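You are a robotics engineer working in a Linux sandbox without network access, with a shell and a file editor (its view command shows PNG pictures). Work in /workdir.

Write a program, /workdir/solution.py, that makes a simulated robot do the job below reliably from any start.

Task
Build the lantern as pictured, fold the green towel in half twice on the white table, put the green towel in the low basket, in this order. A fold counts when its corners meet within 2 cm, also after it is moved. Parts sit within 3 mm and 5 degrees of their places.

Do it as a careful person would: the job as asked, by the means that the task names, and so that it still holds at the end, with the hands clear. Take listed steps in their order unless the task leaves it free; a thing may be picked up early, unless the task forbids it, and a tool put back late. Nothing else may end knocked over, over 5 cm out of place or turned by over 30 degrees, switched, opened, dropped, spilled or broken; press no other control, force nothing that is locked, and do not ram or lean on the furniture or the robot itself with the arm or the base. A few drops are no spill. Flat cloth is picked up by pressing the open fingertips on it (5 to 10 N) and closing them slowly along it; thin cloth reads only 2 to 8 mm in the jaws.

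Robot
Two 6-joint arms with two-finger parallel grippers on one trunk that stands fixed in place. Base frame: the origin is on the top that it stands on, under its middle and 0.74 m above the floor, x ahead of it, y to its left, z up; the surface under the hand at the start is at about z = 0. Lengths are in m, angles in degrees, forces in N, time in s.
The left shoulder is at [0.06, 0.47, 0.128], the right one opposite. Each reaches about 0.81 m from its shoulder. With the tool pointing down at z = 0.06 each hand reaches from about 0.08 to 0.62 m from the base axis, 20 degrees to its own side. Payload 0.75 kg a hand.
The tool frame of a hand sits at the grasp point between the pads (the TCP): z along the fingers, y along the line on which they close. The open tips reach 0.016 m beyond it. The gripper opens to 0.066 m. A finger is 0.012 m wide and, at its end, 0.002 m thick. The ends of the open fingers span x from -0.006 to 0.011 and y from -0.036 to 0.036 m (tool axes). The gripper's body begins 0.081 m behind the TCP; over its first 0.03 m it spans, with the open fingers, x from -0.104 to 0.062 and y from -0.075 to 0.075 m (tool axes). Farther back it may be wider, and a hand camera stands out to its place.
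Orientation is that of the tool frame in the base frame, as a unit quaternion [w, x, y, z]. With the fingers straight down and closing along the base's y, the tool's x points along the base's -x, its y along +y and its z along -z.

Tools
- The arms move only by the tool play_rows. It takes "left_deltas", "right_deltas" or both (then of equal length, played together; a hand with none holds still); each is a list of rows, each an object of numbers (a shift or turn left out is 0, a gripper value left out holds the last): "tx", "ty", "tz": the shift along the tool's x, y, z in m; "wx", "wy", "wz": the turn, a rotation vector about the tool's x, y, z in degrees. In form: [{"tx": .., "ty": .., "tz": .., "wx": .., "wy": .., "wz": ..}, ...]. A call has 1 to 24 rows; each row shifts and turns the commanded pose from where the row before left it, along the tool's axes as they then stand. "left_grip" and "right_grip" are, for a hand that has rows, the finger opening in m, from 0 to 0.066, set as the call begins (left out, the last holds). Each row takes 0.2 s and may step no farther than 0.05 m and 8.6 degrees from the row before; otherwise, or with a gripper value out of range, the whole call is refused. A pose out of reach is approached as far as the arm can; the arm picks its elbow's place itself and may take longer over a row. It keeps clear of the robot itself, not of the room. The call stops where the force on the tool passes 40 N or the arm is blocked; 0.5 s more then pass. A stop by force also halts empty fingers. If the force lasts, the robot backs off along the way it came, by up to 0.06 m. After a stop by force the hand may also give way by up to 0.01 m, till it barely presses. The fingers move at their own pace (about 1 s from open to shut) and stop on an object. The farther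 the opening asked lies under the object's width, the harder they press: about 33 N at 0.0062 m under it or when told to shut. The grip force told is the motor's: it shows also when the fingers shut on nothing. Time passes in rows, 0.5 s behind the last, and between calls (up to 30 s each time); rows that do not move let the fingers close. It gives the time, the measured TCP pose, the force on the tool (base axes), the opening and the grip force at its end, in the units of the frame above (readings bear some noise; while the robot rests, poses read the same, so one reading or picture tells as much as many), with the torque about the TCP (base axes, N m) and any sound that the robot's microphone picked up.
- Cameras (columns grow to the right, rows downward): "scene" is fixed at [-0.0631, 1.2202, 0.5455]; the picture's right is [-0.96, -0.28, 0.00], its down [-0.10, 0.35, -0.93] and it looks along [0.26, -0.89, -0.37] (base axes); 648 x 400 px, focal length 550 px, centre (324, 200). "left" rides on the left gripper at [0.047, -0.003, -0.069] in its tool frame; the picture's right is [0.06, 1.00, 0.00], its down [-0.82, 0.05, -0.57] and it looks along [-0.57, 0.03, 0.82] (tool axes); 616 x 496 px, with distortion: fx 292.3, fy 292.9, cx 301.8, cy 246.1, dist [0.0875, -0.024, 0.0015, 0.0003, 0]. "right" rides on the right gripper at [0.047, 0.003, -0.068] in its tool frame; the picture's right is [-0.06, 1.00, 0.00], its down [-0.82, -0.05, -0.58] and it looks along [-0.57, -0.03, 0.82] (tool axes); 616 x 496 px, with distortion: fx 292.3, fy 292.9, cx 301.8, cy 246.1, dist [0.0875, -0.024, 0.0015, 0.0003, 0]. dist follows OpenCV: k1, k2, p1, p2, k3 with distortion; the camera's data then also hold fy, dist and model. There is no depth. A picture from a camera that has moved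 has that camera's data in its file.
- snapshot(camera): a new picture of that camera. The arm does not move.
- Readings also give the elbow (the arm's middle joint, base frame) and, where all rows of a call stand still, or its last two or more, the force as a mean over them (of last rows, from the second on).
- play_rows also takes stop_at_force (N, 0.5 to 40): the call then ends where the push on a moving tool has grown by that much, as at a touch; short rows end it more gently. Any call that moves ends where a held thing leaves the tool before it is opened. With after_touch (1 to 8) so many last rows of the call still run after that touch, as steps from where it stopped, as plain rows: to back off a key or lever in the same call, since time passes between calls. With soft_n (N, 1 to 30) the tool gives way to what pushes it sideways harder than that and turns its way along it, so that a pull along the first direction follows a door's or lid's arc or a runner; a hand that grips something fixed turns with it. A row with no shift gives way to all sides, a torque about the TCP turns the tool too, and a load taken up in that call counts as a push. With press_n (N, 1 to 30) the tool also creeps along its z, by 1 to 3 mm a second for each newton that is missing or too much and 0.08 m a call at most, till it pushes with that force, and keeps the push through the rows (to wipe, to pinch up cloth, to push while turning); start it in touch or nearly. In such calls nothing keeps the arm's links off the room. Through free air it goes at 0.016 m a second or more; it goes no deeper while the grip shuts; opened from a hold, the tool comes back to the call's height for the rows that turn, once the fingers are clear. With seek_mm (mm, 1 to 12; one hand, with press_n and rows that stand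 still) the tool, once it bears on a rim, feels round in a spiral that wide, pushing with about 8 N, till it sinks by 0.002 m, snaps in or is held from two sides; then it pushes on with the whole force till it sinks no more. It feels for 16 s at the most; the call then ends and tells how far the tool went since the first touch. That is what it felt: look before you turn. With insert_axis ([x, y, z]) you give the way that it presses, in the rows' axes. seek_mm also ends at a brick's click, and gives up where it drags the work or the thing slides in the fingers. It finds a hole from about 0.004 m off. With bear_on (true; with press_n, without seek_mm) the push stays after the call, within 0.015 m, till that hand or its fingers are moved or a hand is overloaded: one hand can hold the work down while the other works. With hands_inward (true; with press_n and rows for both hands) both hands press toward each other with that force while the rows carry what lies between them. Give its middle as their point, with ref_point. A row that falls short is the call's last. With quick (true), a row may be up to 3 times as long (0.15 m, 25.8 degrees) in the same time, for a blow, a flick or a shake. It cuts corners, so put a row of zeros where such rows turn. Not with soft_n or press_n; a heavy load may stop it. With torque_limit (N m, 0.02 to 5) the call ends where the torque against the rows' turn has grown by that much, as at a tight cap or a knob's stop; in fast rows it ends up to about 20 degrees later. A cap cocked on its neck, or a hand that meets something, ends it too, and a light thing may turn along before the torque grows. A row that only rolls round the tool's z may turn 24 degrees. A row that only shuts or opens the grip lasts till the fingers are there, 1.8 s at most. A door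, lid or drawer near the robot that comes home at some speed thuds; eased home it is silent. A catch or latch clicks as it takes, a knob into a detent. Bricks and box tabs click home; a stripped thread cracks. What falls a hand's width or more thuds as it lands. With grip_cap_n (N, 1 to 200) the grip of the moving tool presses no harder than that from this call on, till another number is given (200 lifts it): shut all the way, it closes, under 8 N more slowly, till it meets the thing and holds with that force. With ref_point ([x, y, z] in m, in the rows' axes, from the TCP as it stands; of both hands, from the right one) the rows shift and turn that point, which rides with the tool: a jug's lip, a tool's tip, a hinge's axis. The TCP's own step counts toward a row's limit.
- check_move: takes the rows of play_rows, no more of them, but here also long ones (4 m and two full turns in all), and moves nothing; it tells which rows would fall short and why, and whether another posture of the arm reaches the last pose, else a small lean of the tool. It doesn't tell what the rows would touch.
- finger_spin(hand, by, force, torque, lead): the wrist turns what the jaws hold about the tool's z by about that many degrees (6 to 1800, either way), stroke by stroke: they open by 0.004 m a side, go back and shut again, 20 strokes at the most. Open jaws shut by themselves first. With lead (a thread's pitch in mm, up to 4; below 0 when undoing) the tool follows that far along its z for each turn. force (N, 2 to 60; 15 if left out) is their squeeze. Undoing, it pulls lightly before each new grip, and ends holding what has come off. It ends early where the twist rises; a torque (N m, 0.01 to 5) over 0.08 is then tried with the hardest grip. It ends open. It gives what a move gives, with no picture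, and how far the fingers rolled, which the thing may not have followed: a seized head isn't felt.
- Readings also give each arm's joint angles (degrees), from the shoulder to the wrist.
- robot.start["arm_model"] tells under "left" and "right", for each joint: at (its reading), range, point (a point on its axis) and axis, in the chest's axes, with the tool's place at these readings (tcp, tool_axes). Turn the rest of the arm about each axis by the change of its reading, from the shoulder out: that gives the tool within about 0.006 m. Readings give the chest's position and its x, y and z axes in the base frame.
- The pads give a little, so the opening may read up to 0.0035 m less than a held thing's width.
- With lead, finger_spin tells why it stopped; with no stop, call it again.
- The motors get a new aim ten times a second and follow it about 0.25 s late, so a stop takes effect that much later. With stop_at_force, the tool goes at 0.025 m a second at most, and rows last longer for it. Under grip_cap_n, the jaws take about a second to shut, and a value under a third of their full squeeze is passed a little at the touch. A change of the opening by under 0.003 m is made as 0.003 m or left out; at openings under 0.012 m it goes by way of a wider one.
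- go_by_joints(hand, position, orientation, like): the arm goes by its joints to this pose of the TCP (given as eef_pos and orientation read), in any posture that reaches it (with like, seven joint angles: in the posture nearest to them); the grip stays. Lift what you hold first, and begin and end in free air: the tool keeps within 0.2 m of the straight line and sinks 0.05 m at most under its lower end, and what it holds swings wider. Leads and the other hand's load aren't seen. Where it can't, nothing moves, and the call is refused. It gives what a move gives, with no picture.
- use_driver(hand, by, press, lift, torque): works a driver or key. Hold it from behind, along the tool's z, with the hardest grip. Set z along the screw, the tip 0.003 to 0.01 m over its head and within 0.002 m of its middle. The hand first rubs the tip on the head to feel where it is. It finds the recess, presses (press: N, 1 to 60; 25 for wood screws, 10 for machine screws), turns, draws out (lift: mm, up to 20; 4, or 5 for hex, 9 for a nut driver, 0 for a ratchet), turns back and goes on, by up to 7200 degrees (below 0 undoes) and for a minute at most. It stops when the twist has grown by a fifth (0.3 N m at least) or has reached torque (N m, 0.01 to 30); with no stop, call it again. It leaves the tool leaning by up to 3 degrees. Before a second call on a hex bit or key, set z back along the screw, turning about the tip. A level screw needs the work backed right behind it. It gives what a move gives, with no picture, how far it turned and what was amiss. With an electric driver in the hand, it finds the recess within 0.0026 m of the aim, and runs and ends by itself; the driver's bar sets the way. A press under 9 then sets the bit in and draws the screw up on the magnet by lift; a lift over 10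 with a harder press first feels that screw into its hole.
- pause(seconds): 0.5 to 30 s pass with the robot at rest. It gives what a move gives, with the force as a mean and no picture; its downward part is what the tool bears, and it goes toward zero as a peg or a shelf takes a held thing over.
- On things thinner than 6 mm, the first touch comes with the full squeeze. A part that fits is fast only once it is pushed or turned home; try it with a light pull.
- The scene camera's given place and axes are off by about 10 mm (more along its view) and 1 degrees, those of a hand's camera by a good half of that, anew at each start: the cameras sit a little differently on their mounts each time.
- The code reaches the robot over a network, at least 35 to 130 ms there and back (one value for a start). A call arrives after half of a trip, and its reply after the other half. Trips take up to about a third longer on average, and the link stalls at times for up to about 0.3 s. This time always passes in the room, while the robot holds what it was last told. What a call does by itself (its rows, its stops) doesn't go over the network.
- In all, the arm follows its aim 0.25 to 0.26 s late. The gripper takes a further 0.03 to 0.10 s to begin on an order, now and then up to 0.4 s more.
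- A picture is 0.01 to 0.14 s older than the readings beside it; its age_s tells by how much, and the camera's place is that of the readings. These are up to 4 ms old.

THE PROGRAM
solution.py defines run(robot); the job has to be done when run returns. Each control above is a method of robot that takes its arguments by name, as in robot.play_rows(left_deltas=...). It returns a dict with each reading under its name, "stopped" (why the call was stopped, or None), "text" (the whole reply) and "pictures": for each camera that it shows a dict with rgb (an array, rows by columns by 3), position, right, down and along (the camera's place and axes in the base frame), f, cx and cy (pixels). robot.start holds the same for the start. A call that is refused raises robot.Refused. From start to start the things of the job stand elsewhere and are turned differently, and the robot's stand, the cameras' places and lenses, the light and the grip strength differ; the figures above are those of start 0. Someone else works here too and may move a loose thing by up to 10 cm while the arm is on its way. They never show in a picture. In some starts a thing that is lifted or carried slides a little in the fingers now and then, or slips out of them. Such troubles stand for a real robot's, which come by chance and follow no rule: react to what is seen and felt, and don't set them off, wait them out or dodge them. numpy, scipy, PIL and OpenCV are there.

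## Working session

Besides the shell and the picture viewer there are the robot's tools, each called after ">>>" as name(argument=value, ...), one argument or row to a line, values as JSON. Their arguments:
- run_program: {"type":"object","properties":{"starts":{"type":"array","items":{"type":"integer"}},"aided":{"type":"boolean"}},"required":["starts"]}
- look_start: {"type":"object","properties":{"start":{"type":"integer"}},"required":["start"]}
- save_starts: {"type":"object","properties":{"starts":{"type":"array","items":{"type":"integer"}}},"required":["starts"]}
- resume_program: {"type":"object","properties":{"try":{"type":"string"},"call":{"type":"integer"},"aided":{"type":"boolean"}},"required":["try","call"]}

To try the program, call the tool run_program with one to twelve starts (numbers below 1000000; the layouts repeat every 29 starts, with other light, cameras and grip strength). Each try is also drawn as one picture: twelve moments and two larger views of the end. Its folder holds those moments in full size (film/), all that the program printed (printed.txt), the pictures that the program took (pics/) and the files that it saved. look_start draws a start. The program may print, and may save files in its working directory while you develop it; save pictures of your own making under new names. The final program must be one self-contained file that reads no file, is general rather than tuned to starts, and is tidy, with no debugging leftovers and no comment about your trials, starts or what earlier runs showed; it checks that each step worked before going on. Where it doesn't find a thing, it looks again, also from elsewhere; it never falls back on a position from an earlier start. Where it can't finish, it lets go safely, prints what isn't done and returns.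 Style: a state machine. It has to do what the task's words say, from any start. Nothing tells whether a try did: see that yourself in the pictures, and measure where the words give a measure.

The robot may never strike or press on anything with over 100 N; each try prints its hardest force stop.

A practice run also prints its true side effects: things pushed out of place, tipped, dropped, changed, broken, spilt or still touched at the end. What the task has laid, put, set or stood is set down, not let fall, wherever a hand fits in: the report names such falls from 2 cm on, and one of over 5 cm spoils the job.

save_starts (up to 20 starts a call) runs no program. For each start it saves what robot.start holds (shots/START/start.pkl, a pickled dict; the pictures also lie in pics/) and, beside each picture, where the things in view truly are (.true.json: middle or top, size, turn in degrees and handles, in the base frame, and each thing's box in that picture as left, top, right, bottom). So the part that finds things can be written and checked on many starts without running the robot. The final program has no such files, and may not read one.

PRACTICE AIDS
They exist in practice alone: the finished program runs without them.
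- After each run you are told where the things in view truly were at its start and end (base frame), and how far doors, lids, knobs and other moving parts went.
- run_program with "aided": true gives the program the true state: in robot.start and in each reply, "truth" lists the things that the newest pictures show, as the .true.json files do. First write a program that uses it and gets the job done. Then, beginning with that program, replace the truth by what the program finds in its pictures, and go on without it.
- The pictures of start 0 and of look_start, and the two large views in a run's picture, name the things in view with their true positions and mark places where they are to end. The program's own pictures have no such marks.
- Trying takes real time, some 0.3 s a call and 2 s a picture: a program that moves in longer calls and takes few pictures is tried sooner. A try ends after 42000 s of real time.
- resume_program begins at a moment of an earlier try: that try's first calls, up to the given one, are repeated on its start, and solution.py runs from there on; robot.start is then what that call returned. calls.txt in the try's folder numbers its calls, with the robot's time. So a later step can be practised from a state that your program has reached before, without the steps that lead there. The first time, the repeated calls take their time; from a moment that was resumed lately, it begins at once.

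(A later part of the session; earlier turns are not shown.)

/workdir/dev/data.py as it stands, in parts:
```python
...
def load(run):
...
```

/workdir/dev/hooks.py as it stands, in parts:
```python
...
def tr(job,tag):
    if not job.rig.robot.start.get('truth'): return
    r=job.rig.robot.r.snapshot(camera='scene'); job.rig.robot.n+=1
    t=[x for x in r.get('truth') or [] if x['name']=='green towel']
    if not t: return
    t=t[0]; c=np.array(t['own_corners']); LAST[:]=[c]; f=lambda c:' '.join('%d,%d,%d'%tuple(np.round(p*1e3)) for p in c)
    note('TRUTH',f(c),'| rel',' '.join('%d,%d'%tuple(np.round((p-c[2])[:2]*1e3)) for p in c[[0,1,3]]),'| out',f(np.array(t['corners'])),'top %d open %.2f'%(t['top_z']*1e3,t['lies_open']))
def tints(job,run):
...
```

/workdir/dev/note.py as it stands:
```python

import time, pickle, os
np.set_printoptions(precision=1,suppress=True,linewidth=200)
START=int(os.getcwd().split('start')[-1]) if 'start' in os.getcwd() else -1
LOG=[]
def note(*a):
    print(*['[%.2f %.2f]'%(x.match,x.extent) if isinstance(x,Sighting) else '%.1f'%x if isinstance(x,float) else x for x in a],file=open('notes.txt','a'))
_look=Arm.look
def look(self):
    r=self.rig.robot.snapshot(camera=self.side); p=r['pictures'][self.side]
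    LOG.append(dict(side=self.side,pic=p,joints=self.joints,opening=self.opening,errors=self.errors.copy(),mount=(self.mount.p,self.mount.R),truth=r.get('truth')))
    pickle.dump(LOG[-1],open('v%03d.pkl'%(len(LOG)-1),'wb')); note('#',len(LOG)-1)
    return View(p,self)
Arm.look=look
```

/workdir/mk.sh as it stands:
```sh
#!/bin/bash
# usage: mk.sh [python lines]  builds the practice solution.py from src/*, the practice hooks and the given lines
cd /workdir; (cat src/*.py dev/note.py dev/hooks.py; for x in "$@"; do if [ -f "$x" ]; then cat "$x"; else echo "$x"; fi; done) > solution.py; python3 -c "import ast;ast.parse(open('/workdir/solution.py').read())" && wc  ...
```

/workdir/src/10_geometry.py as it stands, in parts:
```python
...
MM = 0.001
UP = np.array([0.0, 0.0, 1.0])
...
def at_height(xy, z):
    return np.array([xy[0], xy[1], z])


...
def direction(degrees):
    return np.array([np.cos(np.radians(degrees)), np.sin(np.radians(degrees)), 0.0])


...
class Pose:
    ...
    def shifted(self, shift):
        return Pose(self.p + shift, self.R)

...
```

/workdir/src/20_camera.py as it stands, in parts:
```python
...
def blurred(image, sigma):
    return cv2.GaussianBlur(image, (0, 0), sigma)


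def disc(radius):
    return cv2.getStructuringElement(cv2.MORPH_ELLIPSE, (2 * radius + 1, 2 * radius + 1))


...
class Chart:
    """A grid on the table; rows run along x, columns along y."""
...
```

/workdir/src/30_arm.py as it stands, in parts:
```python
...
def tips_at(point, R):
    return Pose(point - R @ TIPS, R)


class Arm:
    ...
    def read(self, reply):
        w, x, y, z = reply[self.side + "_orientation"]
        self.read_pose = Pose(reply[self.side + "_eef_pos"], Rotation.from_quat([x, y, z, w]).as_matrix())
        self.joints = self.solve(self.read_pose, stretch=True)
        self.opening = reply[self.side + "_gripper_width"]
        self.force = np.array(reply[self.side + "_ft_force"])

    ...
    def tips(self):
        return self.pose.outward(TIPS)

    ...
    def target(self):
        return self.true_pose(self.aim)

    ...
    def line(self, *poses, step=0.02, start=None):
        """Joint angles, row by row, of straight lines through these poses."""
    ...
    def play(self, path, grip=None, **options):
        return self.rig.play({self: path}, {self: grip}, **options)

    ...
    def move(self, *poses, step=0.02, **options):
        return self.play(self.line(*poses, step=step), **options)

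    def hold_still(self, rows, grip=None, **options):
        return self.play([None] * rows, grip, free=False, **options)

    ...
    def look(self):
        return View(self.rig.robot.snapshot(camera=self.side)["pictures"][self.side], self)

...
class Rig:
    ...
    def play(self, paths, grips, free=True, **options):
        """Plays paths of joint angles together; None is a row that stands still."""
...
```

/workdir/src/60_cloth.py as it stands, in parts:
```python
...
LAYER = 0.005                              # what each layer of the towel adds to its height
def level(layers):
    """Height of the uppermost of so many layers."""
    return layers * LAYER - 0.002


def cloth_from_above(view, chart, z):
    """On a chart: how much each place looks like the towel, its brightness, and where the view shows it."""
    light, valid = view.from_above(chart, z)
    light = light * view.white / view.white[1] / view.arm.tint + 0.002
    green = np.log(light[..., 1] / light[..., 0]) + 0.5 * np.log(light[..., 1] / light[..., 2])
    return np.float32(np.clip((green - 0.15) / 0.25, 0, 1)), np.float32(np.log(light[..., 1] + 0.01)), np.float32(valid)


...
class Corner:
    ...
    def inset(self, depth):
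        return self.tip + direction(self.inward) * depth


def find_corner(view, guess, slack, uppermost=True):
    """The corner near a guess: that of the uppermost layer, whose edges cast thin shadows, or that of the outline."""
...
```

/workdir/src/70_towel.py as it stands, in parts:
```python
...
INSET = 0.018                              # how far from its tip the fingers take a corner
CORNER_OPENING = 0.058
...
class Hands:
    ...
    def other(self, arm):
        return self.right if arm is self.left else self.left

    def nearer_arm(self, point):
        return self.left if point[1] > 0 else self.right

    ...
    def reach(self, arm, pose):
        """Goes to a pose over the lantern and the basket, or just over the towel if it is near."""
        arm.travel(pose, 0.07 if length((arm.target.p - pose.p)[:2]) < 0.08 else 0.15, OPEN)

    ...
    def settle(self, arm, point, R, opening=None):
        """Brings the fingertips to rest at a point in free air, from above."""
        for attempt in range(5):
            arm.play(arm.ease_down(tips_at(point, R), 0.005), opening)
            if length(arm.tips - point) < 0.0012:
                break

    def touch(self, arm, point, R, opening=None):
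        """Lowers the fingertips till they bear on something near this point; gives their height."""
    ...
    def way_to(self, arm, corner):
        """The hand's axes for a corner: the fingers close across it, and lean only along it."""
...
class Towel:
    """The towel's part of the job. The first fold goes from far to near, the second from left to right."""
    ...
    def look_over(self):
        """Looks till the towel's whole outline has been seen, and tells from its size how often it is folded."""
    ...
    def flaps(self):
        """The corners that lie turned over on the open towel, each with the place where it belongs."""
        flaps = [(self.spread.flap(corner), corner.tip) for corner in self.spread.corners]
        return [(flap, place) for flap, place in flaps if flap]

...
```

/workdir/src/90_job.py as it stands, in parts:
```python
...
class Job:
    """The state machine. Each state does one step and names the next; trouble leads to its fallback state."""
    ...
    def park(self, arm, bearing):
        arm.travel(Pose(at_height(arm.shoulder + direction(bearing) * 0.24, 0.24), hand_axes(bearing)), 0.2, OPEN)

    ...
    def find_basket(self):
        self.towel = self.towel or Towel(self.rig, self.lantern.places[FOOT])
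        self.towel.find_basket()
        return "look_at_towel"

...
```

View /workdir/runs/178_start354/film.png

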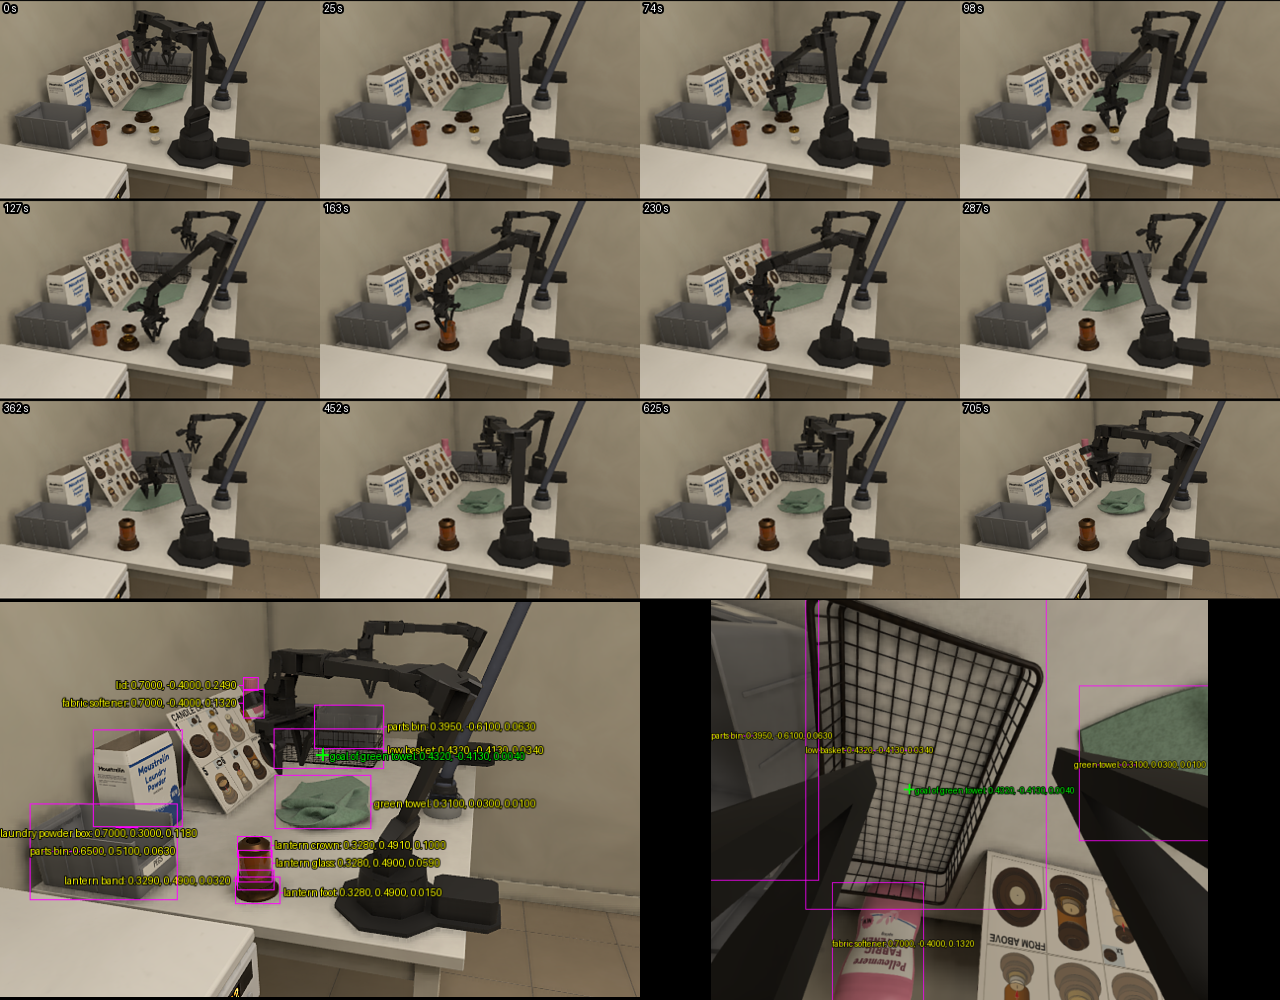

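```bash
cd /workdir && cp solution.py final_178.py; cat dev/pm.py | head -20; for s in 354 350; do python3 - <<E
import glob,json
fs=sorted(glob.glob('runs/178_start$s/pics/*t.json'))
print(' '.join('%s%s:%d'%(f.split('/')[-1][:3],f.split('_')[-1][0],json.load(open(f))['position'][2]*100) for f in fs[55:110]))
E
done
```

```text
import sys,glob,cv2,numpy as np
run,cols,k=sys.argv[1],int(sys.argv[2]),float(sys.argv[3]); ims=[]
for n in sys.argv[4:]:
    im=cv2.imread(glob.glob('/workdir/runs/%s/pics/%03d_*.png'%(run,int(n)))[0]); im=cv2.resize(cv2.rotate(im,cv2.ROTATE_180),None,fx=k,fy=k,interpolation=cv2.INTER_AREA)
    im=np.uint8(np.clip(im*(215/np.percentile(im,95)),0,255)); cv2.putText(im,n,(4,16),0,0.55,(0,255,255),1); ims.append(im)
ims+=[ims[0]*0]*(-len(ims)%cols); cv2.imwrite('/workdir/out/m.png',np.vstack([np.hstack(ims[i:i+cols]) for i in range(0,len(ims),cols)]))
184r:32 186r:32 189l:32 193r:32 195r:32 197r:32 202l:14 234r:32 237r:32 239r:32 243l:14 269r:32 273l:32 276r:32 279r:16 282l:32 286r:32 289l:32 291r:16 294l:32 297r:32 300l:32 303r:17 306l:32 309r:32 312l:32 314r:16 317l:32 321r:32 324l:32 326r:16 329l:32 332r:32 335l:32 338r:17 341l:32 344r:32 347l:32 349r:17 352l:32 356r:32 359l:32 361r:16 364l:32 367r:32 370l:32 372r:16 376l:32 379r:32 382l:32 384r:16 387l:32 390r:32 393l:32 396r:16
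183l:17 186l:19 188l:18 195l:20 197l:15 199l:11 207l:12 210l:20 213l:19 223l:13 225l:15 227l:11 231l:13 235l:20 237l:19 243l:23 246r:32 249r:32 251r:32 254l:33 257r:32 259r:32 261r:32 266l:14 289r:32 292l:33 294r:17 297r:32 299r:32 303l:33 305r:17 308r:32 310r:32 313l:33 315r:17 319r:32 321r:32 324l:33 326r:17 329r:32 331r:32 335l:33 337r:17 340r:32 342r:32 345l:33 347r:17 350r:32 353r:32 356l:33 358r:17 361r:32 363r:32 366l:33 368r:17
```

```bash
cd /workdir && python3 dev/pm.py 178_start354 4 0.48 195 197 202 234 237 243 269 273; cp out/m.png out/m1.png; python3 dev/pm.py 178_start350 4 0.48 259 261 266 289; python3 -c "
import cv2,numpy as np
cv2.imwrite('out/m.png',np.vstack([cv2.imread('out/m1.png'),cv2.imread('out/m.png')]))"; sed -n '200,270p' runs/178_start354/calls.txt | awk '{printf "%s:%s%s ",$1,$2,($4=="snapshot"?"S":"")}'
```

```text
200:340.1S 201:341.7 202:341.8S 203:343.2 204:343.2S 205:345.0 206:349.9 207:351.9 208:351.9S 209:355.3 210:357.4 211:359.6 212:361.9 213:364.0 214:365.4 215:366.1 216:366.9 217:367.7 218:368.4 219:369.2 220:371.9 221:374.1 222:376.3 223:378.4 224:379.4 225:382.8 226:385.9 227:387.7 228:389.3 229:394.0 230:396.4 231:399.4 232:399.4S 233:402.2 234:404.7 235:404.7S 236:407.2 237:409.7 238:409.8S 239:412.4 240:414.8 241:414.8S 242:417.9 243:421.1 244:421.1S 245:424.5 246:426.8 247:426.9S 248:429.3 249:431.5 250:431.5S 251:434.0 252:434.0S 253:437.2 254:438.5 255:438.6S 256:441.9 257:444.3 258:444.3S 259:446.8 260:449.1 261:449.2S 262:451.9 263:451.9S 264:455.3 265:456.7 266:456.7S 267:459.9 268:462.3 269:462.4S 270:464.9 
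```

View /workdir/out/m.png

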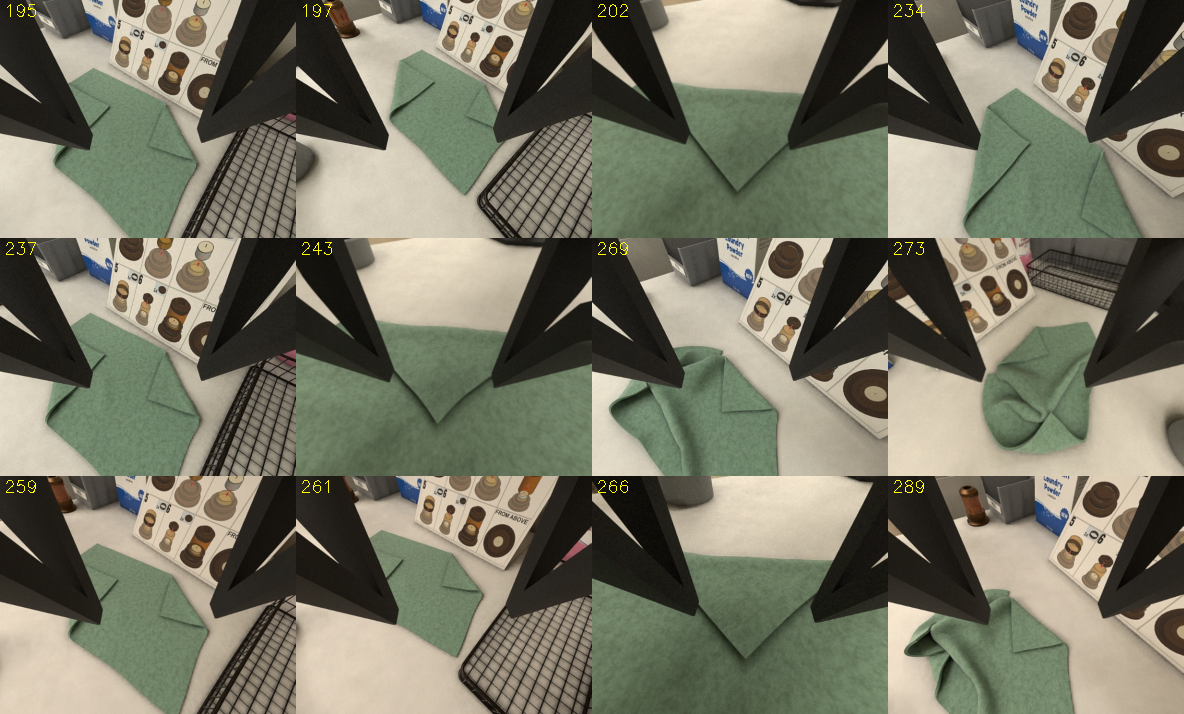

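```bash
cd /workdir && for r in runs/155* runs/175* runs/176*; do echo -n "${r: -3}"; grep -h "^take" $r/notes.txt | sed 's/\[ */[/; s/ *\]/]/' | awk '{printf " | %s t%s z%s l%d w%s", substr($2,1,1),$4,substr($8,1,length($8)-1),$10,$12}'; echo; done; ./mk.sh BAIL=13 "UNTIL='fold_once'"
```

```text
283 | r t7.8 z5. l0 w0.0 | r t7.8 z2. l0 w3.8 | r t4.2 z4.5 l0 w3.5
286 | r t3.2 z3.7 l0 w3.5 | r t3.3 z3.7 l0 w3.8
290 | r t3.5 z4. l0 w3.5 | r t4.2 z4.2 l0 w3.8
291 | l t5.0 z4. l12 w5.9 | r t6.0 z3.8 l0 w4.2
292 | l t4.5 z4.8 l0 w3.7 | r t4.4 z4.6 l0 w3.4
293 | r t4.5 z4.7 l0 w4.2 | r t4.9 z4.6 l0 w3.9
294 | r t10.6 z2.1 l0 w0.0 | r t10.6 z0.4 l0 w0.0 | r t10.6 z-1.6 l0 w3.8 | r t5.8 z5. l0 w3.4
295 | l t4.9 z3.9 l0 w3.4 | r t5.9 z4.2 l0 w3.8
296 | l t11.5 z5.4 l0 w0.0 | l t11.5 z0.2 l0 w0.0 | l t11.5 z1.9 l0 w0.0 | l t11.5 z-0.5 l0 w0.0 | l t11.5 z-1. l0 w0.0 | l t11.5 z-2. l0 w3.6 | r t6.1 z4. l0 w4.0
297 | r t4.3 z4.1 l0 w4.3 | r t3.0 z4.3 l0 w3.6
298 | r t5.8 z5. l0 w4.7 | r t4.8 z4.8 l0 w5.5
299 | r t7.4 z4.2 l0 w5.0 | r t8.0 z4.3 l0 w5.0
290 | r t3.7 z3.1 l0 w4.1 | r t2.7 z3.4 l0 w3.8
295 | l t4.3 z3.5 l0 w3.8 | r t4.3 z3.7 l0 w3.6
299 | r t7.7 z4.6 l0 w3.9 | r t9.0 z4.1 l0 w3.9
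311 | r t4.0 z3.3 l0 w4.1 | r t3.4 z4.8 l0 w3.7
323 | r t6.1 z4.7 l0 w3.6 | r t7.2 z4.4 l0 w3.6
326 | r t4.1 z4.4 l0 w5.0 | r t4.2 z4. l0 w5.0
327 | r t4.6 z4.7 l0 w3.8 | r t6.5 z4. l0 w3.8
329 | l t3.6 z3.7 l0 w4.7 | r t4.3 z3.2 l0 w4.0
331 | r t5.2 z3.7 l0 w4.0 | r t4.6 z3.3 l0 w3.9
332 | r t2.6 z3.7 l0 w3.8 | r t2.1 z4.6 l0 w4.2
340 | r t7.5 z4.5 l0 w6.9 | r t4.8 z4.6 l0 w4.0
352 | r t5.9 z4.1 l0 w5.7 | r t6.1 z4.7 l0 w4.2
334 | r t4.8 z4.4 l0 w3.7 | r t4.7 z4. l0 w3.9
335 | r t4.9 z4.7 l0 w4.5 | r t4.8 z4.8 l0 w4.3
336 | r t6.2 z3.5 l0 w4.9 | r t2.9 z4.3 l0 w3.6
337 | l t5.0 z4.7 l0 w5.6 | r t4.6 z4.1 l0 w4.0
338 | l t3.8 z3.9 l0 w5.1 | r t3.4 z5. l0 w5.1
339 | l t10.9 z4.6 l15 w0.0 | l t10.9 z-0.2 l15 w3.7 | r t4.1 z4.3 l0 w5.1
341 | r t3.3 z4.3 l0 w3.8 | r t3.6 z4.1 l0 w3.5
342 | l t11.3 z4.4 l9 w0.0 | l t11.3 z-0.6 l9 w4.6 | r t6.7 z3.9 l0 w3.7
343 | r t3.4 z4.4 l0 w4.8 | r t4.7 z4.6 l0 w4.4
344 | r t3.5 z3.7 l0 w4.7 | r t3.3 z4.9 l0 w3.9
345 | l t1.8 z5. l0 w4.2 | r t4.9 z3.5 l6 w3.7
346 | r t5.7 z4.6 l0 w5.6 | r t4.4 z4. l0 w5.6
2353 solution.py
```

>>> run_program(
  starts=[350,354],
  aided=true,
)

```text
start 350: the program ran to its end; ended at 441 s after 266 calls; force stops 0; side effects: none; picture: runs/179_start350/film.png
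truly, at the start (base frame, m): lantern foot middle [0.176, 0.269, 0.015], turned -8.0 degrees; lantern cup middle [0.418, 0.377, 0.007], turned -84.0 degrees; lantern tealight middle [0.264, 0.118, 0.009], turned -103.0 degrees; lantern glass middle [0.32, 0.317, 0.035], turned 168.0 degrees; lantern band middle [0.5, 0.286, 0.008], turned 100.0 degrees; lantern crown middle [0.318, 0.463, 0.013], turned -140.0 degrees; green towel middle [0.327, -0.092, 0.004], its own corners [[0.229, -0.343, 0.003], [0.35, -0.199, 0.008], [0.408, 0.164, 0.003], [0.349, -0.029, 0.008]], 81% lying open; white table top [0.35, -0.1, 0.0], turned -90.0 degrees; leaflet middle [0.626, -0.094, 0.133], turned -92.0 degrees; laundry powder box middle [0.7, 0.25, 0.118], turned -90.0 degrees; low basket middle [0.388, -0.462, 0.034], turned -91.0 degrees
truly, at the end (base frame, m): lantern foot middle [0.453, 0.48, 0.015], turned -38.0 degrees; lantern glass middle [0.454, 0.479, 0.059], turned 107.0 degrees; lantern band middle [0.454, 0.48, 0.032], turned 28.0 degrees; lantern crown middle [0.454, 0.479, 0.1], turned 132.0 degrees; green towel middle [0.334, 0.062, 0.003], its own corners [[0.207, -0.179, 0.003], [0.496, -0.161, 0.009], [0.466, 0.294, 0.003], [0.172, 0.276, 0.008]], 100% lying open; white table top [0.35, -0.1, 0.0], turned -90.0 degrees; low basket top [0.388, -0.462, 0.004], turned -91.0 degrees; low basket middle [0.388, -0.462, 0.034], turned -91.0 degrees; parts bin middle [0.395, -0.66, 0.063], turned -90.0 degrees
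truly, parts that move: washing machine start button slides from 0 (shut) to 2 (open) mm: -0 at the start, -0 to -0 on the way, -0 at the end
pick_part: stopped in row 3 (left hand): the held thing left the tool

start 354: the program ran to its end; ended at 420 s after 257 calls; force stops 0; side effects: none; picture: runs/179_start354/film.png
truly, at the start (base frame, m): lantern foot middle [0.349, 0.245, 0.015], turned 161.0 degrees; lantern cup middle [0.264, 0.349, 0.007], turned 180.0 degrees; lantern tealight middle [0.23, 0.44, 0.009], turned -58.0 degrees; lantern glass middle [0.45, 0.496, 0.035], turned 28.0 degrees; lantern band middle [0.503, 0.371, 0.008], turned 5.0 degrees; lantern crown middle [0.37, 0.379, 0.013], turned -78.0 degrees; green towel middle [0.371, -0.062, 0.004], its own corners [[0.237, -0.296, 0.003], [0.378, -0.171, 0.008], [0.489, 0.18, 0.003], [0.402, -0.003, 0.008]], 81% lying open; white table top [0.35, -0.05, 0.0], turned -90.0 degrees; leaflet middle [0.635, -0.053, 0.133], turned -92.0 degrees; laundry powder box middle [0.7, 0.3, 0.118], turned -90.0 degrees
truly, at the end (base frame, m): lantern foot middle [0.327, 0.491, 0.015], turned -160.0 degrees; lantern glass middle [0.328, 0.492, 0.059], turned 88.0 degrees; lantern band middle [0.329, 0.492, 0.032], turned 89.0 degrees; lantern crown middle [0.327, 0.492, 0.1], turned -48.0 degrees; green towel middle [0.325, 0.069, 0.003], its own corners [[0.184, -0.161, 0.003], [0.473, -0.165, 0.011], [0.468, 0.292, 0.003], [0.172, 0.296, 0.007]], 99% lying open; white table top [0.35, -0.05, 0.0], turned -90.0 degrees; low basket top [0.432, -0.413, 0.004], turned -90.0 degrees; low basket middle [0.432, -0.413, 0.034], turned -90.0 degrees
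truly, parts that move: washing machine start button slides from 0 (shut) to 2 (open) mm: -0 at the start, -0 to -0 on the way, -0 at the end
pick_part: the cup has been moved
```

```bash
cd /workdir && grep -h "^take" runs/179*/notes.txt; python3 - <<'E'
import glob,json
for s in (350,354):
    L=[l.split() for l in open('runs/178_start%d/calls.txt'%s)]
    fs=sorted(glob.glob('runs/178_start%d/pics/*t.json'%s)); snaps=[l for l in L if l[3]=='snapshot']
    ns=[int(f.split('/')[-1][:3]) for f in fs if not f.split('/')[-1].startswith('000')]
    m=dict(zip(ns,[int(l[0]) for l in snaps])); print(len(ns),len(snaps))
    for a,b in {350:[(266,289)],354:[(202,234),(243,269)]}[s]:
        print(s,a,m[a],' '.join('%d:%.1f'%(i,float(L[i-1][1])-float(L[i-2][1])) for i in range(m[a]+1,m[b]+1)))
E
ls runs/178_start350; head -c 600 runs/178_start350/pics/266_left.json
```

```text
take left touch 6.0 shut [-0.4  1.   3.2] lean 0.0 w 3.9
take right touch 5.5 shut [-0.3  0.1  4.6] lean 0.0 w 5.1
take left touch 6.4 shut [0.3 0.1 3.3] lean 0.0 w 4.3
take right touch 4.4 shut [0.2 0.9 3.9] lean 0.0 w 4.0
144 144
350 266 231 232:3.3 233:2.2 234:2.2 235:2.1 236:1.4 237:0.7 238:1.0 239:0.8 240:0.7 241:2.8 242:2.2 243:2.2 244:0.9 245:3.2 246:3.1 247:1.8 248:1.6 249:4.8 250:2.1 251:2.6 252:0.0
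132 132
354 202 171 172:3.3 173:2.1 174:2.3 175:2.1 176:2.2 177:1.3 178:2.8 179:2.2 180:2.3 181:2.2 182:2.2 183:1.1 184:2.4 185:2.1 186:0.8 187:2.4 188:2.1 189:3.0 190:2.2 191:2.5 192:2.2 193:6.3 194:3.2 195:2.0 196:1.5 197:4.8 198:2.3 199:2.8 200:0.1
354 243 208 209:3.4 210:2.1 211:2.2 212:2.3 213:2.1 214:1.4 215:0.7 216:0.8 217:0.8 218:0.7 219:0.8 220:2.7 221:2.2 222:2.2 223:2.1 224:1.0 225:3.4 226:3.1 227:1.8 228:1.6 229:4.7 230:2.4 231:3.0 232:0.0
calls.txt
film
film.png
pics
printed.txt
solution.py
{"position": [0.3741, -0.0402, 0.1437], "right": [-0.4361, -0.8999, -0.0052], "down": [-0.7447, 0.3576, 0.5636], "along": [-0.5054, 0.2496, -0.826], "f": 292.3, "cx": 301.8, "cy": 246.1, "fy": 292.9, "dist": [0.0875, -0.024, 0.0015, 0.0003, 0], "model": "radial", "age_s": 0.021}
```

```bash
cd /workdir && cat > solution.py <<'E'
def run(robot):
    s=robot.start
    print(s['left_eef_pos'],s['left_ft_force'],s['left_gripper_width'],s['left_joint angles'])
    robot.snapshot(camera='left')
E
python3 - <<'E'
import glob,re
# the correction before the fingers shut, in practice runs
for d in sorted(glob.glob('runs/155*')+glob.glob('runs/17[569]*')):
    L=[l.split() for l in open(d+'/calls.txt')]; t=open(d+'/notes.txt').read()
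    b=re.findall(r'== (\w+) call (\d+)',t); out=[]
    for (s,a),(_,e) in zip(b,b[1:]):
        if s=='open_flap':
            du=[float(L[i-1][1])-float(L[i-2][1]) for i in range(int(e)-6,int(e)-3)]; out.append('%.1f %.1f %.1f'%tuple(du))
    print(d[-3:],re.findall(r'take (\w)',t)[0],' | '.join(out),end=';  ')
E
```

```text
283 r 2.8 2.2 3.2 | 2.3 2.2 3.0;  286 r 2.2 1.0 2.7 | 2.1 0.8 2.9;  290 r 2.1 0.9 3.1 | 2.2 0.7 3.2;  291 l 2.2 0.8 6.4 | 2.2 0.7 3.2;  292 l 2.2 1.0 2.8 | 2.2 0.8 3.1;  293 r 2.8 2.2 3.2 | 2.2 2.2 3.2;  294 r 2.6 2.0 2.8 | 2.2 0.8 3.2;  295 l 2.2 0.8 2.8 | 2.2 0.8 3.2;  296 l 6.4 2.1 2.8 | 2.2 0.8 3.3;  297 r 2.1 0.8 2.7 | 2.1 0.8 2.7;  298 r 2.2 2.2 6.3 | 2.7 2.2 6.4;  299 r 2.2 0.8 6.4 | 2.8 2.1 6.4;  290 r 2.1 0.8 2.8 | 2.2 0.7 3.2;  295 l 2.2 1.0 3.2 | 2.1 0.8 3.2;  299 r 2.8 2.2 3.4 | 2.2 0.8 2.8;  311 r 2.1 1.0 6.3 | 2.1 0.8 2.7;  323 r 2.2 0.9 3.6 | 2.2 0.8 3.0;  326 r 2.2 0.8 6.4 | 2.2 0.8 6.3;  327 r 2.1 0.9 3.2 | 2.1 0.8 3.2;  329 l 2.2 0.8 6.4 | 2.2 1.2 2.9;  331 r 2.2 2.2 3.0 | 2.2 0.8 6.3;  332 r 2.2 1.2 3.1 | 2.2 2.2 6.3;  340 r 2.1 0.8 6.3 | 2.2 0.7 3.2;  352 r 2.2 0.9 6.4 | 2.7 2.2 2.7;  334 r 2.2 0.8 2.7 | 2.2 0.7 3.0;  335 r 2.2 0.8 2.8 | 2.2 0.8 2.8;  336 r 2.1 0.8 6.3 | 2.2 0.8 3.1;  337 l 2.2 2.1 6.4 | 2.2 0.8 2.7;  338 l 2.2 0.8 6.3 | 2.8 2.2 6.4;  339 l 2.8 2.2 2.8 | 2.2 0.8 6.4;  341 r 2.1 2.2 3.2 | 2.2 0.7 3.2;  342 l 2.9 2.2 6.4 | 2.1 1.0 3.4;  343 r 2.2 0.8 6.3 | 2.7 2.2 2.8;  344 r 2.1 1.0 6.3 | 2.8 2.2 3.3;  345 l 2.2 0.8 3.2 | 2.2 1.2 3.2;  346 r 2.3 1.0 6.4 | 2.2 0.9 6.4;  350 l 2.2 1.1 3.2 | 2.8 2.1 6.4;  354 l 2.1 1.2 2.7 | 2.2 0.8 2.7;  
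```

>>> resume_program(
  try="178_start350",
  call=240,
)

```text
start 350: the program ran to its end; ended at 378 s after 1 calls; force stops 0; side effects: fresh towel is still touched; picture: runs/180_start350/film.png
truly, at the start (base frame, m): lantern foot middle [0.176, 0.269, 0.015], turned -8.0 degrees; lantern cup middle [0.418, 0.377, 0.007], turned -84.0 degrees; lantern tealight middle [0.264, 0.118, 0.009], turned -103.0 degrees; lantern glass middle [0.32, 0.317, 0.035], turned 168.0 degrees; lantern band middle [0.5, 0.286, 0.008], turned 100.0 degrees; lantern crown middle [0.318, 0.463, 0.013], turned -140.0 degrees; green towel middle [0.327, -0.092, 0.004], its own corners [[0.229, -0.343, 0.003], [0.35, -0.199, 0.008], [0.408, 0.164, 0.003], [0.349, -0.029, 0.008]], 81% lying open; white table top [0.35, -0.1, 0.0], turned -90.0 degrees; leaflet middle [0.626, -0.094, 0.133], turned -92.0 degrees; laundry powder box middle [0.7, 0.25, 0.118], turned -90.0 degrees; low basket middle [0.388, -0.462, 0.034], turned -91.0 degrees
truly, at the end (base frame, m): lantern foot middle [0.458, 0.482, 0.015], turned -37.0 degrees; lantern glass middle [0.459, 0.483, 0.059], turned 98.0 degrees; lantern band middle [0.46, 0.483, 0.032], turned 28.0 degrees; lantern crown middle [0.459, 0.484, 0.1], turned 150.0 degrees; green towel middle [0.327, -0.092, 0.004], its own corners [[0.229, -0.343, 0.003], [0.35, -0.199, 0.008], [0.408, 0.164, 0.003], [0.349, -0.029, 0.009]], 81% lying open; white table top [0.35, -0.1, 0.0], turned -90.0 degrees; low basket top [0.388, -0.462, 0.004], turned -91.0 degrees; low basket middle [0.388, -0.462, 0.034], turned -91.0 degrees; leaflet middle [0.626, -0.094, 0.133], turned -92.0 degrees; parts bin middle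 [0.395, -0.66, 0.063], turned -90.0 degrees
[0.329, -0.0216, 0.0207] [-0.7, 1.0, 4.2] 0.0581 [61.6, 48.7, 0.0, 53.1, -0.8, 77.7, -147.3]
```

>>> resume_program(
  try="178_start350",
  call=243,
)

```text
start 350: the program ran to its end; ended at 385 s after 1 calls; force stops 0; side effects: none; picture: runs/181_start350/film.png
truly, at the start (base frame, m): lantern foot middle [0.176, 0.269, 0.015], turned -8.0 degrees; lantern cup middle [0.418, 0.377, 0.007], turned -84.0 degrees; lantern tealight middle [0.264, 0.118, 0.009], turned -103.0 degrees; lantern glass middle [0.32, 0.317, 0.035], turned 168.0 degrees; lantern band middle [0.5, 0.286, 0.008], turned 100.0 degrees; lantern crown middle [0.318, 0.463, 0.013], turned -140.0 degrees; green towel middle [0.327, -0.092, 0.004], its own corners [[0.229, -0.343, 0.003], [0.35, -0.199, 0.008], [0.408, 0.164, 0.003], [0.349, -0.029, 0.008]], 81% lying open; white table top [0.35, -0.1, 0.0], turned -90.0 degrees; leaflet middle [0.626, -0.094, 0.133], turned -92.0 degrees; laundry powder box middle [0.7, 0.25, 0.118], turned -90.0 degrees; low basket middle [0.388, -0.462, 0.034], turned -91.0 degrees
truly, at the end (base frame, m): lantern foot middle [0.458, 0.482, 0.015], turned -37.0 degrees; lantern glass middle [0.459, 0.483, 0.059], turned 98.0 degrees; lantern band middle [0.46, 0.483, 0.032], turned 28.0 degrees; lantern crown middle [0.459, 0.484, 0.1], turned 150.0 degrees; green towel middle [0.327, -0.092, 0.004], its own corners [[0.229, -0.343, 0.003], [0.35, -0.199, 0.008], [0.408, 0.164, 0.003], [0.349, -0.029, 0.008]], 81% lying open; white table top [0.35, -0.1, 0.0], turned -90.0 degrees; low basket top [0.388, -0.462, 0.004], turned -91.0 degrees; low basket middle [0.388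, -0.462, 0.034], turned -91.0 degrees; leaflet middle [0.626, -0.094, 0.133], turned -92.0 degrees; parts bin middle [0.395, -0.66, 0.063], turned -90.0 degrees
[0.3288, -0.0214, 0.0279] [0.9, -1.5, 2.6] 0.0581 [61.6, 48.2, 0.0, 52.4, -0.9, 78.8, -147.4]
```

>>> resume_program(
  try="178_start350",
  call=244,
)

```text
start 350: the program ran to its end; ended at 386 s after 1 calls; force stops 0; side effects: fresh towel is still touched; picture: runs/182_start350/film.png
truly, at the start (base frame, m): lantern foot middle [0.176, 0.269, 0.015], turned -8.0 degrees; lantern cup middle [0.418, 0.377, 0.007], turned -84.0 degrees; lantern tealight middle [0.264, 0.118, 0.009], turned -103.0 degrees; lantern glass middle [0.32, 0.317, 0.035], turned 168.0 degrees; lantern band middle [0.5, 0.286, 0.008], turned 100.0 degrees; lantern crown middle [0.318, 0.463, 0.013], turned -140.0 degrees; green towel middle [0.327, -0.092, 0.004], its own corners [[0.229, -0.343, 0.003], [0.35, -0.199, 0.008], [0.408, 0.164, 0.003], [0.349, -0.029, 0.008]], 81% lying open; white table top [0.35, -0.1, 0.0], turned -90.0 degrees; leaflet middle [0.626, -0.094, 0.133], turned -92.0 degrees; laundry powder box middle [0.7, 0.25, 0.118], turned -90.0 degrees; low basket middle [0.388, -0.462, 0.034], turned -91.0 degrees
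truly, at the end (base frame, m): lantern foot middle [0.458, 0.482, 0.015], turned -37.0 degrees; lantern glass middle [0.459, 0.483, 0.059], turned 98.0 degrees; lantern band middle [0.46, 0.483, 0.032], turned 28.0 degrees; lantern crown middle [0.459, 0.484, 0.1], turned 150.0 degrees; green towel middle [0.327, -0.092, 0.004], its own corners [[0.229, -0.343, 0.003], [0.35, -0.199, 0.008], [0.408, 0.164, 0.003], [0.349, -0.029, 0.009]], 81% lying open; white table top [0.35, -0.1, 0.0], turned -90.0 degrees; low basket top [0.388, -0.462, 0.004], turned -91.0 degrees; low basket middle [0.388, -0.462, 0.034], turned -91.0 degrees; leaflet middle [0.626, -0.094, 0.133], turned -92.0 degrees; parts bin middle [0.395, -0.66, 0.063], turned -90.0 degrees
[0.3289, -0.0218, 0.0242] [1.0, -1.5, 2.6] 0.0581 [61.6, 48.6, 0.0, 52.5, -0.9, 78.4, -147.4]
```

>>> resume_program(
  try="178_start350",
  call=245,
)

```text
start 350: the program ran to its end; ended at 389 s after 1 calls; force stops 0; side effects: fresh towel is still touched; picture: runs/183_start350/film.png
truly, at the start (base frame, m): lantern foot middle [0.176, 0.269, 0.015], turned -8.0 degrees; lantern cup middle [0.418, 0.377, 0.007], turned -84.0 degrees; lantern tealight middle [0.264, 0.118, 0.009], turned -103.0 degrees; lantern glass middle [0.32, 0.317, 0.035], turned 168.0 degrees; lantern band middle [0.5, 0.286, 0.008], turned 100.0 degrees; lantern crown middle [0.318, 0.463, 0.013], turned -140.0 degrees; green towel middle [0.327, -0.092, 0.004], its own corners [[0.229, -0.343, 0.003], [0.35, -0.199, 0.008], [0.408, 0.164, 0.003], [0.349, -0.029, 0.008]], 81% lying open; white table top [0.35, -0.1, 0.0], turned -90.0 degrees; leaflet middle [0.626, -0.094, 0.133], turned -92.0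 degrees; laundry powder box middle [0.7, 0.25, 0.118], turned -90.0 degrees; low basket middle [0.388, -0.462, 0.034], turned -91.0 degrees
truly, at the end (base frame, m): lantern foot middle [0.458, 0.482, 0.015], turned -37.0 degrees; lantern glass middle [0.459, 0.483, 0.059], turned 98.0 degrees; lantern band middle [0.46, 0.483, 0.032], turned 28.0 degrees; lantern crown middle [0.459, 0.484, 0.1], turned 150.0 degrees; green towel middle [0.328, -0.088, 0.005], its own corners [[0.229, -0.329, 0.003], [0.348, -0.181, 0.008], [0.416, 0.134, 0.003], [0.346, -0.027, 0.024]], 72% lying open; white table top [0.35, -0.1, 0.0], turned -90.0 degrees; low basket top [0.388, -0.462, 0.004], turned -91.0 degrees; low basket middle [0.388, -0.462, 0.034], turned -91.0 degrees; leaflet middle [0.626, -0.094, 0.133], turned -92.0 degrees; parts bin middle [0.395, -0.66, 0.063], turned -90.0 degrees
[0.3278, -0.0213, 0.02] [4.9, -9.3, 5.4] 0.0039 [61.7, 48.5, 0.0, 53.4, -0.8, 77.5, -147.3]
```

```bash
cd /workdir && ls runs/183_start350/pics runs/182_start350/pics; python3 - <<'E'
import cv2,glob,numpy as np
ims=[cv2.resize(cv2.rotate(cv2.imread(sorted(glob.glob('runs/%d_start350/pics/*left.png'%n))[-1]),cv2.ROTATE_180),None,fx=0.8,fy=0.8,interpolation=cv2.INTER_AREA) for n in (182,183)]
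cv2.imwrite('out/m.png',np.uint8(np.clip(np.hstack(ims)*1.3,0,255)))
E
grep -n "class Rig" -A95 src/30_arm.py
```

```text
runs/182_start350/pics:
282_left.json
282_left.png

runs/183_start350/pics:
284_left.json
284_left.png
214:class Rig:
215-    """Both arms and the calls that move them."""
216-
217-    def __init__(self, robot):
218-        self.robot = robot
219-        self.left, self.right = Arm(self, "left"), Arm(self, "right")
220-
221-    def play(self, paths, grips, free=True, **options):
222-        """Plays paths of joint angles together; None is a row that stands still."""
223-        todo = {arm: list(path) for arm, path in paths.items()}
224-        while any(todo.values()):
225-            rows = {arm: [] for arm in todo}
226-            while any(todo.values()) and max(map(len, rows.values())) < 21:
227-                for arm, path in todo.items():
228-                    joints = path.pop(0) if path else None
229-                    rows[arm] += [STILL] if joints is None else arm.rows_to(joints)
230-                for some in rows.values():
231-                    some += [STILL] * (max(map(len, rows.values())) - len(some))
232-            call = {arm.side + "_deltas": some for arm, some in rows.items()}
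233-            call.update({arm.side + "_grip": float(np.clip(grip, 0, OPEN)) for arm, grip in grips.items() if grip is not None})
234-            reply = self.robot.play_rows(**call, **options)
235-            self.left.read(reply)
236-            self.right.read(reply)
237-            cut_short = reply["stopped"] or any("out of reach" in key for key in reply)
238-            for arm in todo:
239-                if cut_short:
240-                    arm.restart()
241-                elif "press_n" in options:
242-                    arm.follow_press()
243-                elif free and not any(todo.values()):
244-                    arm.learn()
245-            if reply["stopped"] and "stop_at_force" not in options:
246-                raise (Slip if "left the tool" in reply["stopped"] else Trouble)(reply["stopped"].split(";")[0])
247-            if cut_short:
248-                break
249-        return reply
```

View /workdir/out/m.png

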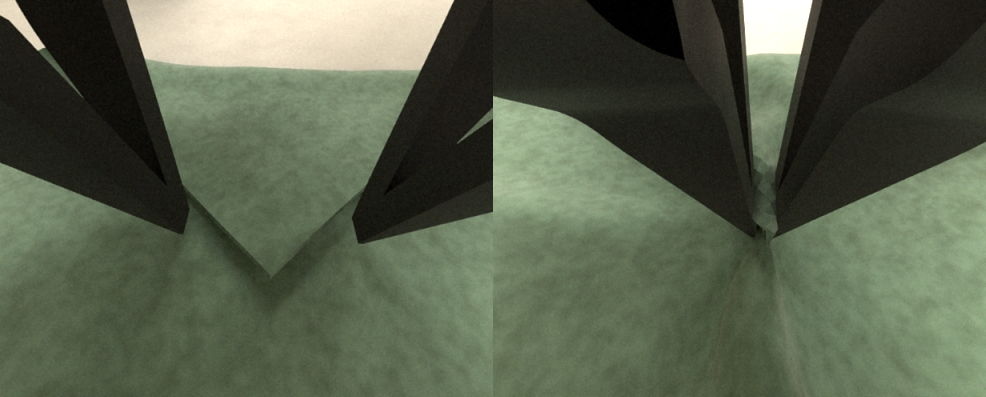

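```bash
cd /workdir && cat > dev/p_take.py <<'E'
def likeness(a,b,spot):
    chart=Chart(spot-0.02,spot+0.02,0.0005); ims=[]
    for v in (a,b):
        _,br,val=cloth_from_above(v,chart,level(1)); ims.append((blurred(br,1.2)-blurred(br,6))*cv2.erode(val,disc(6)))
    m=cv2.matchTemplate(ims[1],ims[0][14:-14,14:-14],cv2.TM_CCOEFF_NORMED); c=np.unravel_index(m.argmax(),m.shape)
    return '%.2f(%d,%d)'%(m.max(),(c[0]-14)/2,(c[1]-14)/2)
def state():
    t=[x for x in LOG[-1]['truth'] if x['name']=='green towel'][0]; return np.array(t['own_corners']),t['lies_open']
def exp(job):
    job.towel=towel=Towel(job.rig,np.array([0.4,0.7,0])); hands=towel.hands; towel.find_basket(); towel.look_over()
    for corner,place in towel.flaps()[::-1]:
        arm=hands.nearer_arm(0.7*corner.tip+0.3*place); hands.park(hands.other(arm))
        R=hands.way_to(arm,corner)
        for k,dz in enumerate((0.0045,0.003,0.0015,0.0045)):
            hands.reach(arm,tips_at(corner.inset(INSET)+UP*0.05,R))
            corner=find_corner(arm.look(),corner,0.04) or corner; c0,o0=state(); p=corner.inset(INSET)
            if k in(0,3): under=hands.touch(arm,at_height(p,LAYER),R,CORNER_OPENING)
            hands.settle(arm,at_height(p,under+0.02),R,CORNER_OPENING); height=under+dz
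            arm.play(arm.line(tips_at(at_height(p,height+0.0005),R),step=0.002),CORNER_OPENING,free=False); z0=arm.tips[2]
            if arm.tips[2]>height+0.0005: arm.move(arm.target.shifted(UP*(height-arm.tips[2])),step=0.0015,free=False)
            z1,f1=arm.tips[2],arm.force; a=arm.look()
            try: r=arm.hold_still(5,grip=0)
            except Slip: note('slip')
            z2,f2,w=arm.tips[2],arm.force,arm.opening; b=arm.look(); c1,o1=state()
            note('X',arm.side[0],'under',under/MM,'dz',dz/MM,'z',(np.array([z0,z1,z2])-under)/MM,'df',np.array(f2)-f1,'w',w/MM,'open %.2f %.2f'%(o0,o1),'moved',np.linalg.norm((c1-c0)[:,:2],axis=1).round(3)/MM,
                 *[likeness(a,b,corner.inset(-0.015)+direction(corner.inward+90)*s) for s in(-0.025,0,0.025)])
            if k==0: note(r['text'][:300].replace('\n',' ; '))
            for i in range(3):
                try: arm.hold_still(5,grip=CORNER_OPENING); break
                except Slip: pass
            arm.move(arm.target.shifted(UP*0.04),step=0.008)
Job.place_foot=exp
E
./mk.sh BAIL=1 dev/p_take.py
```

```text
2384 solution.py
```

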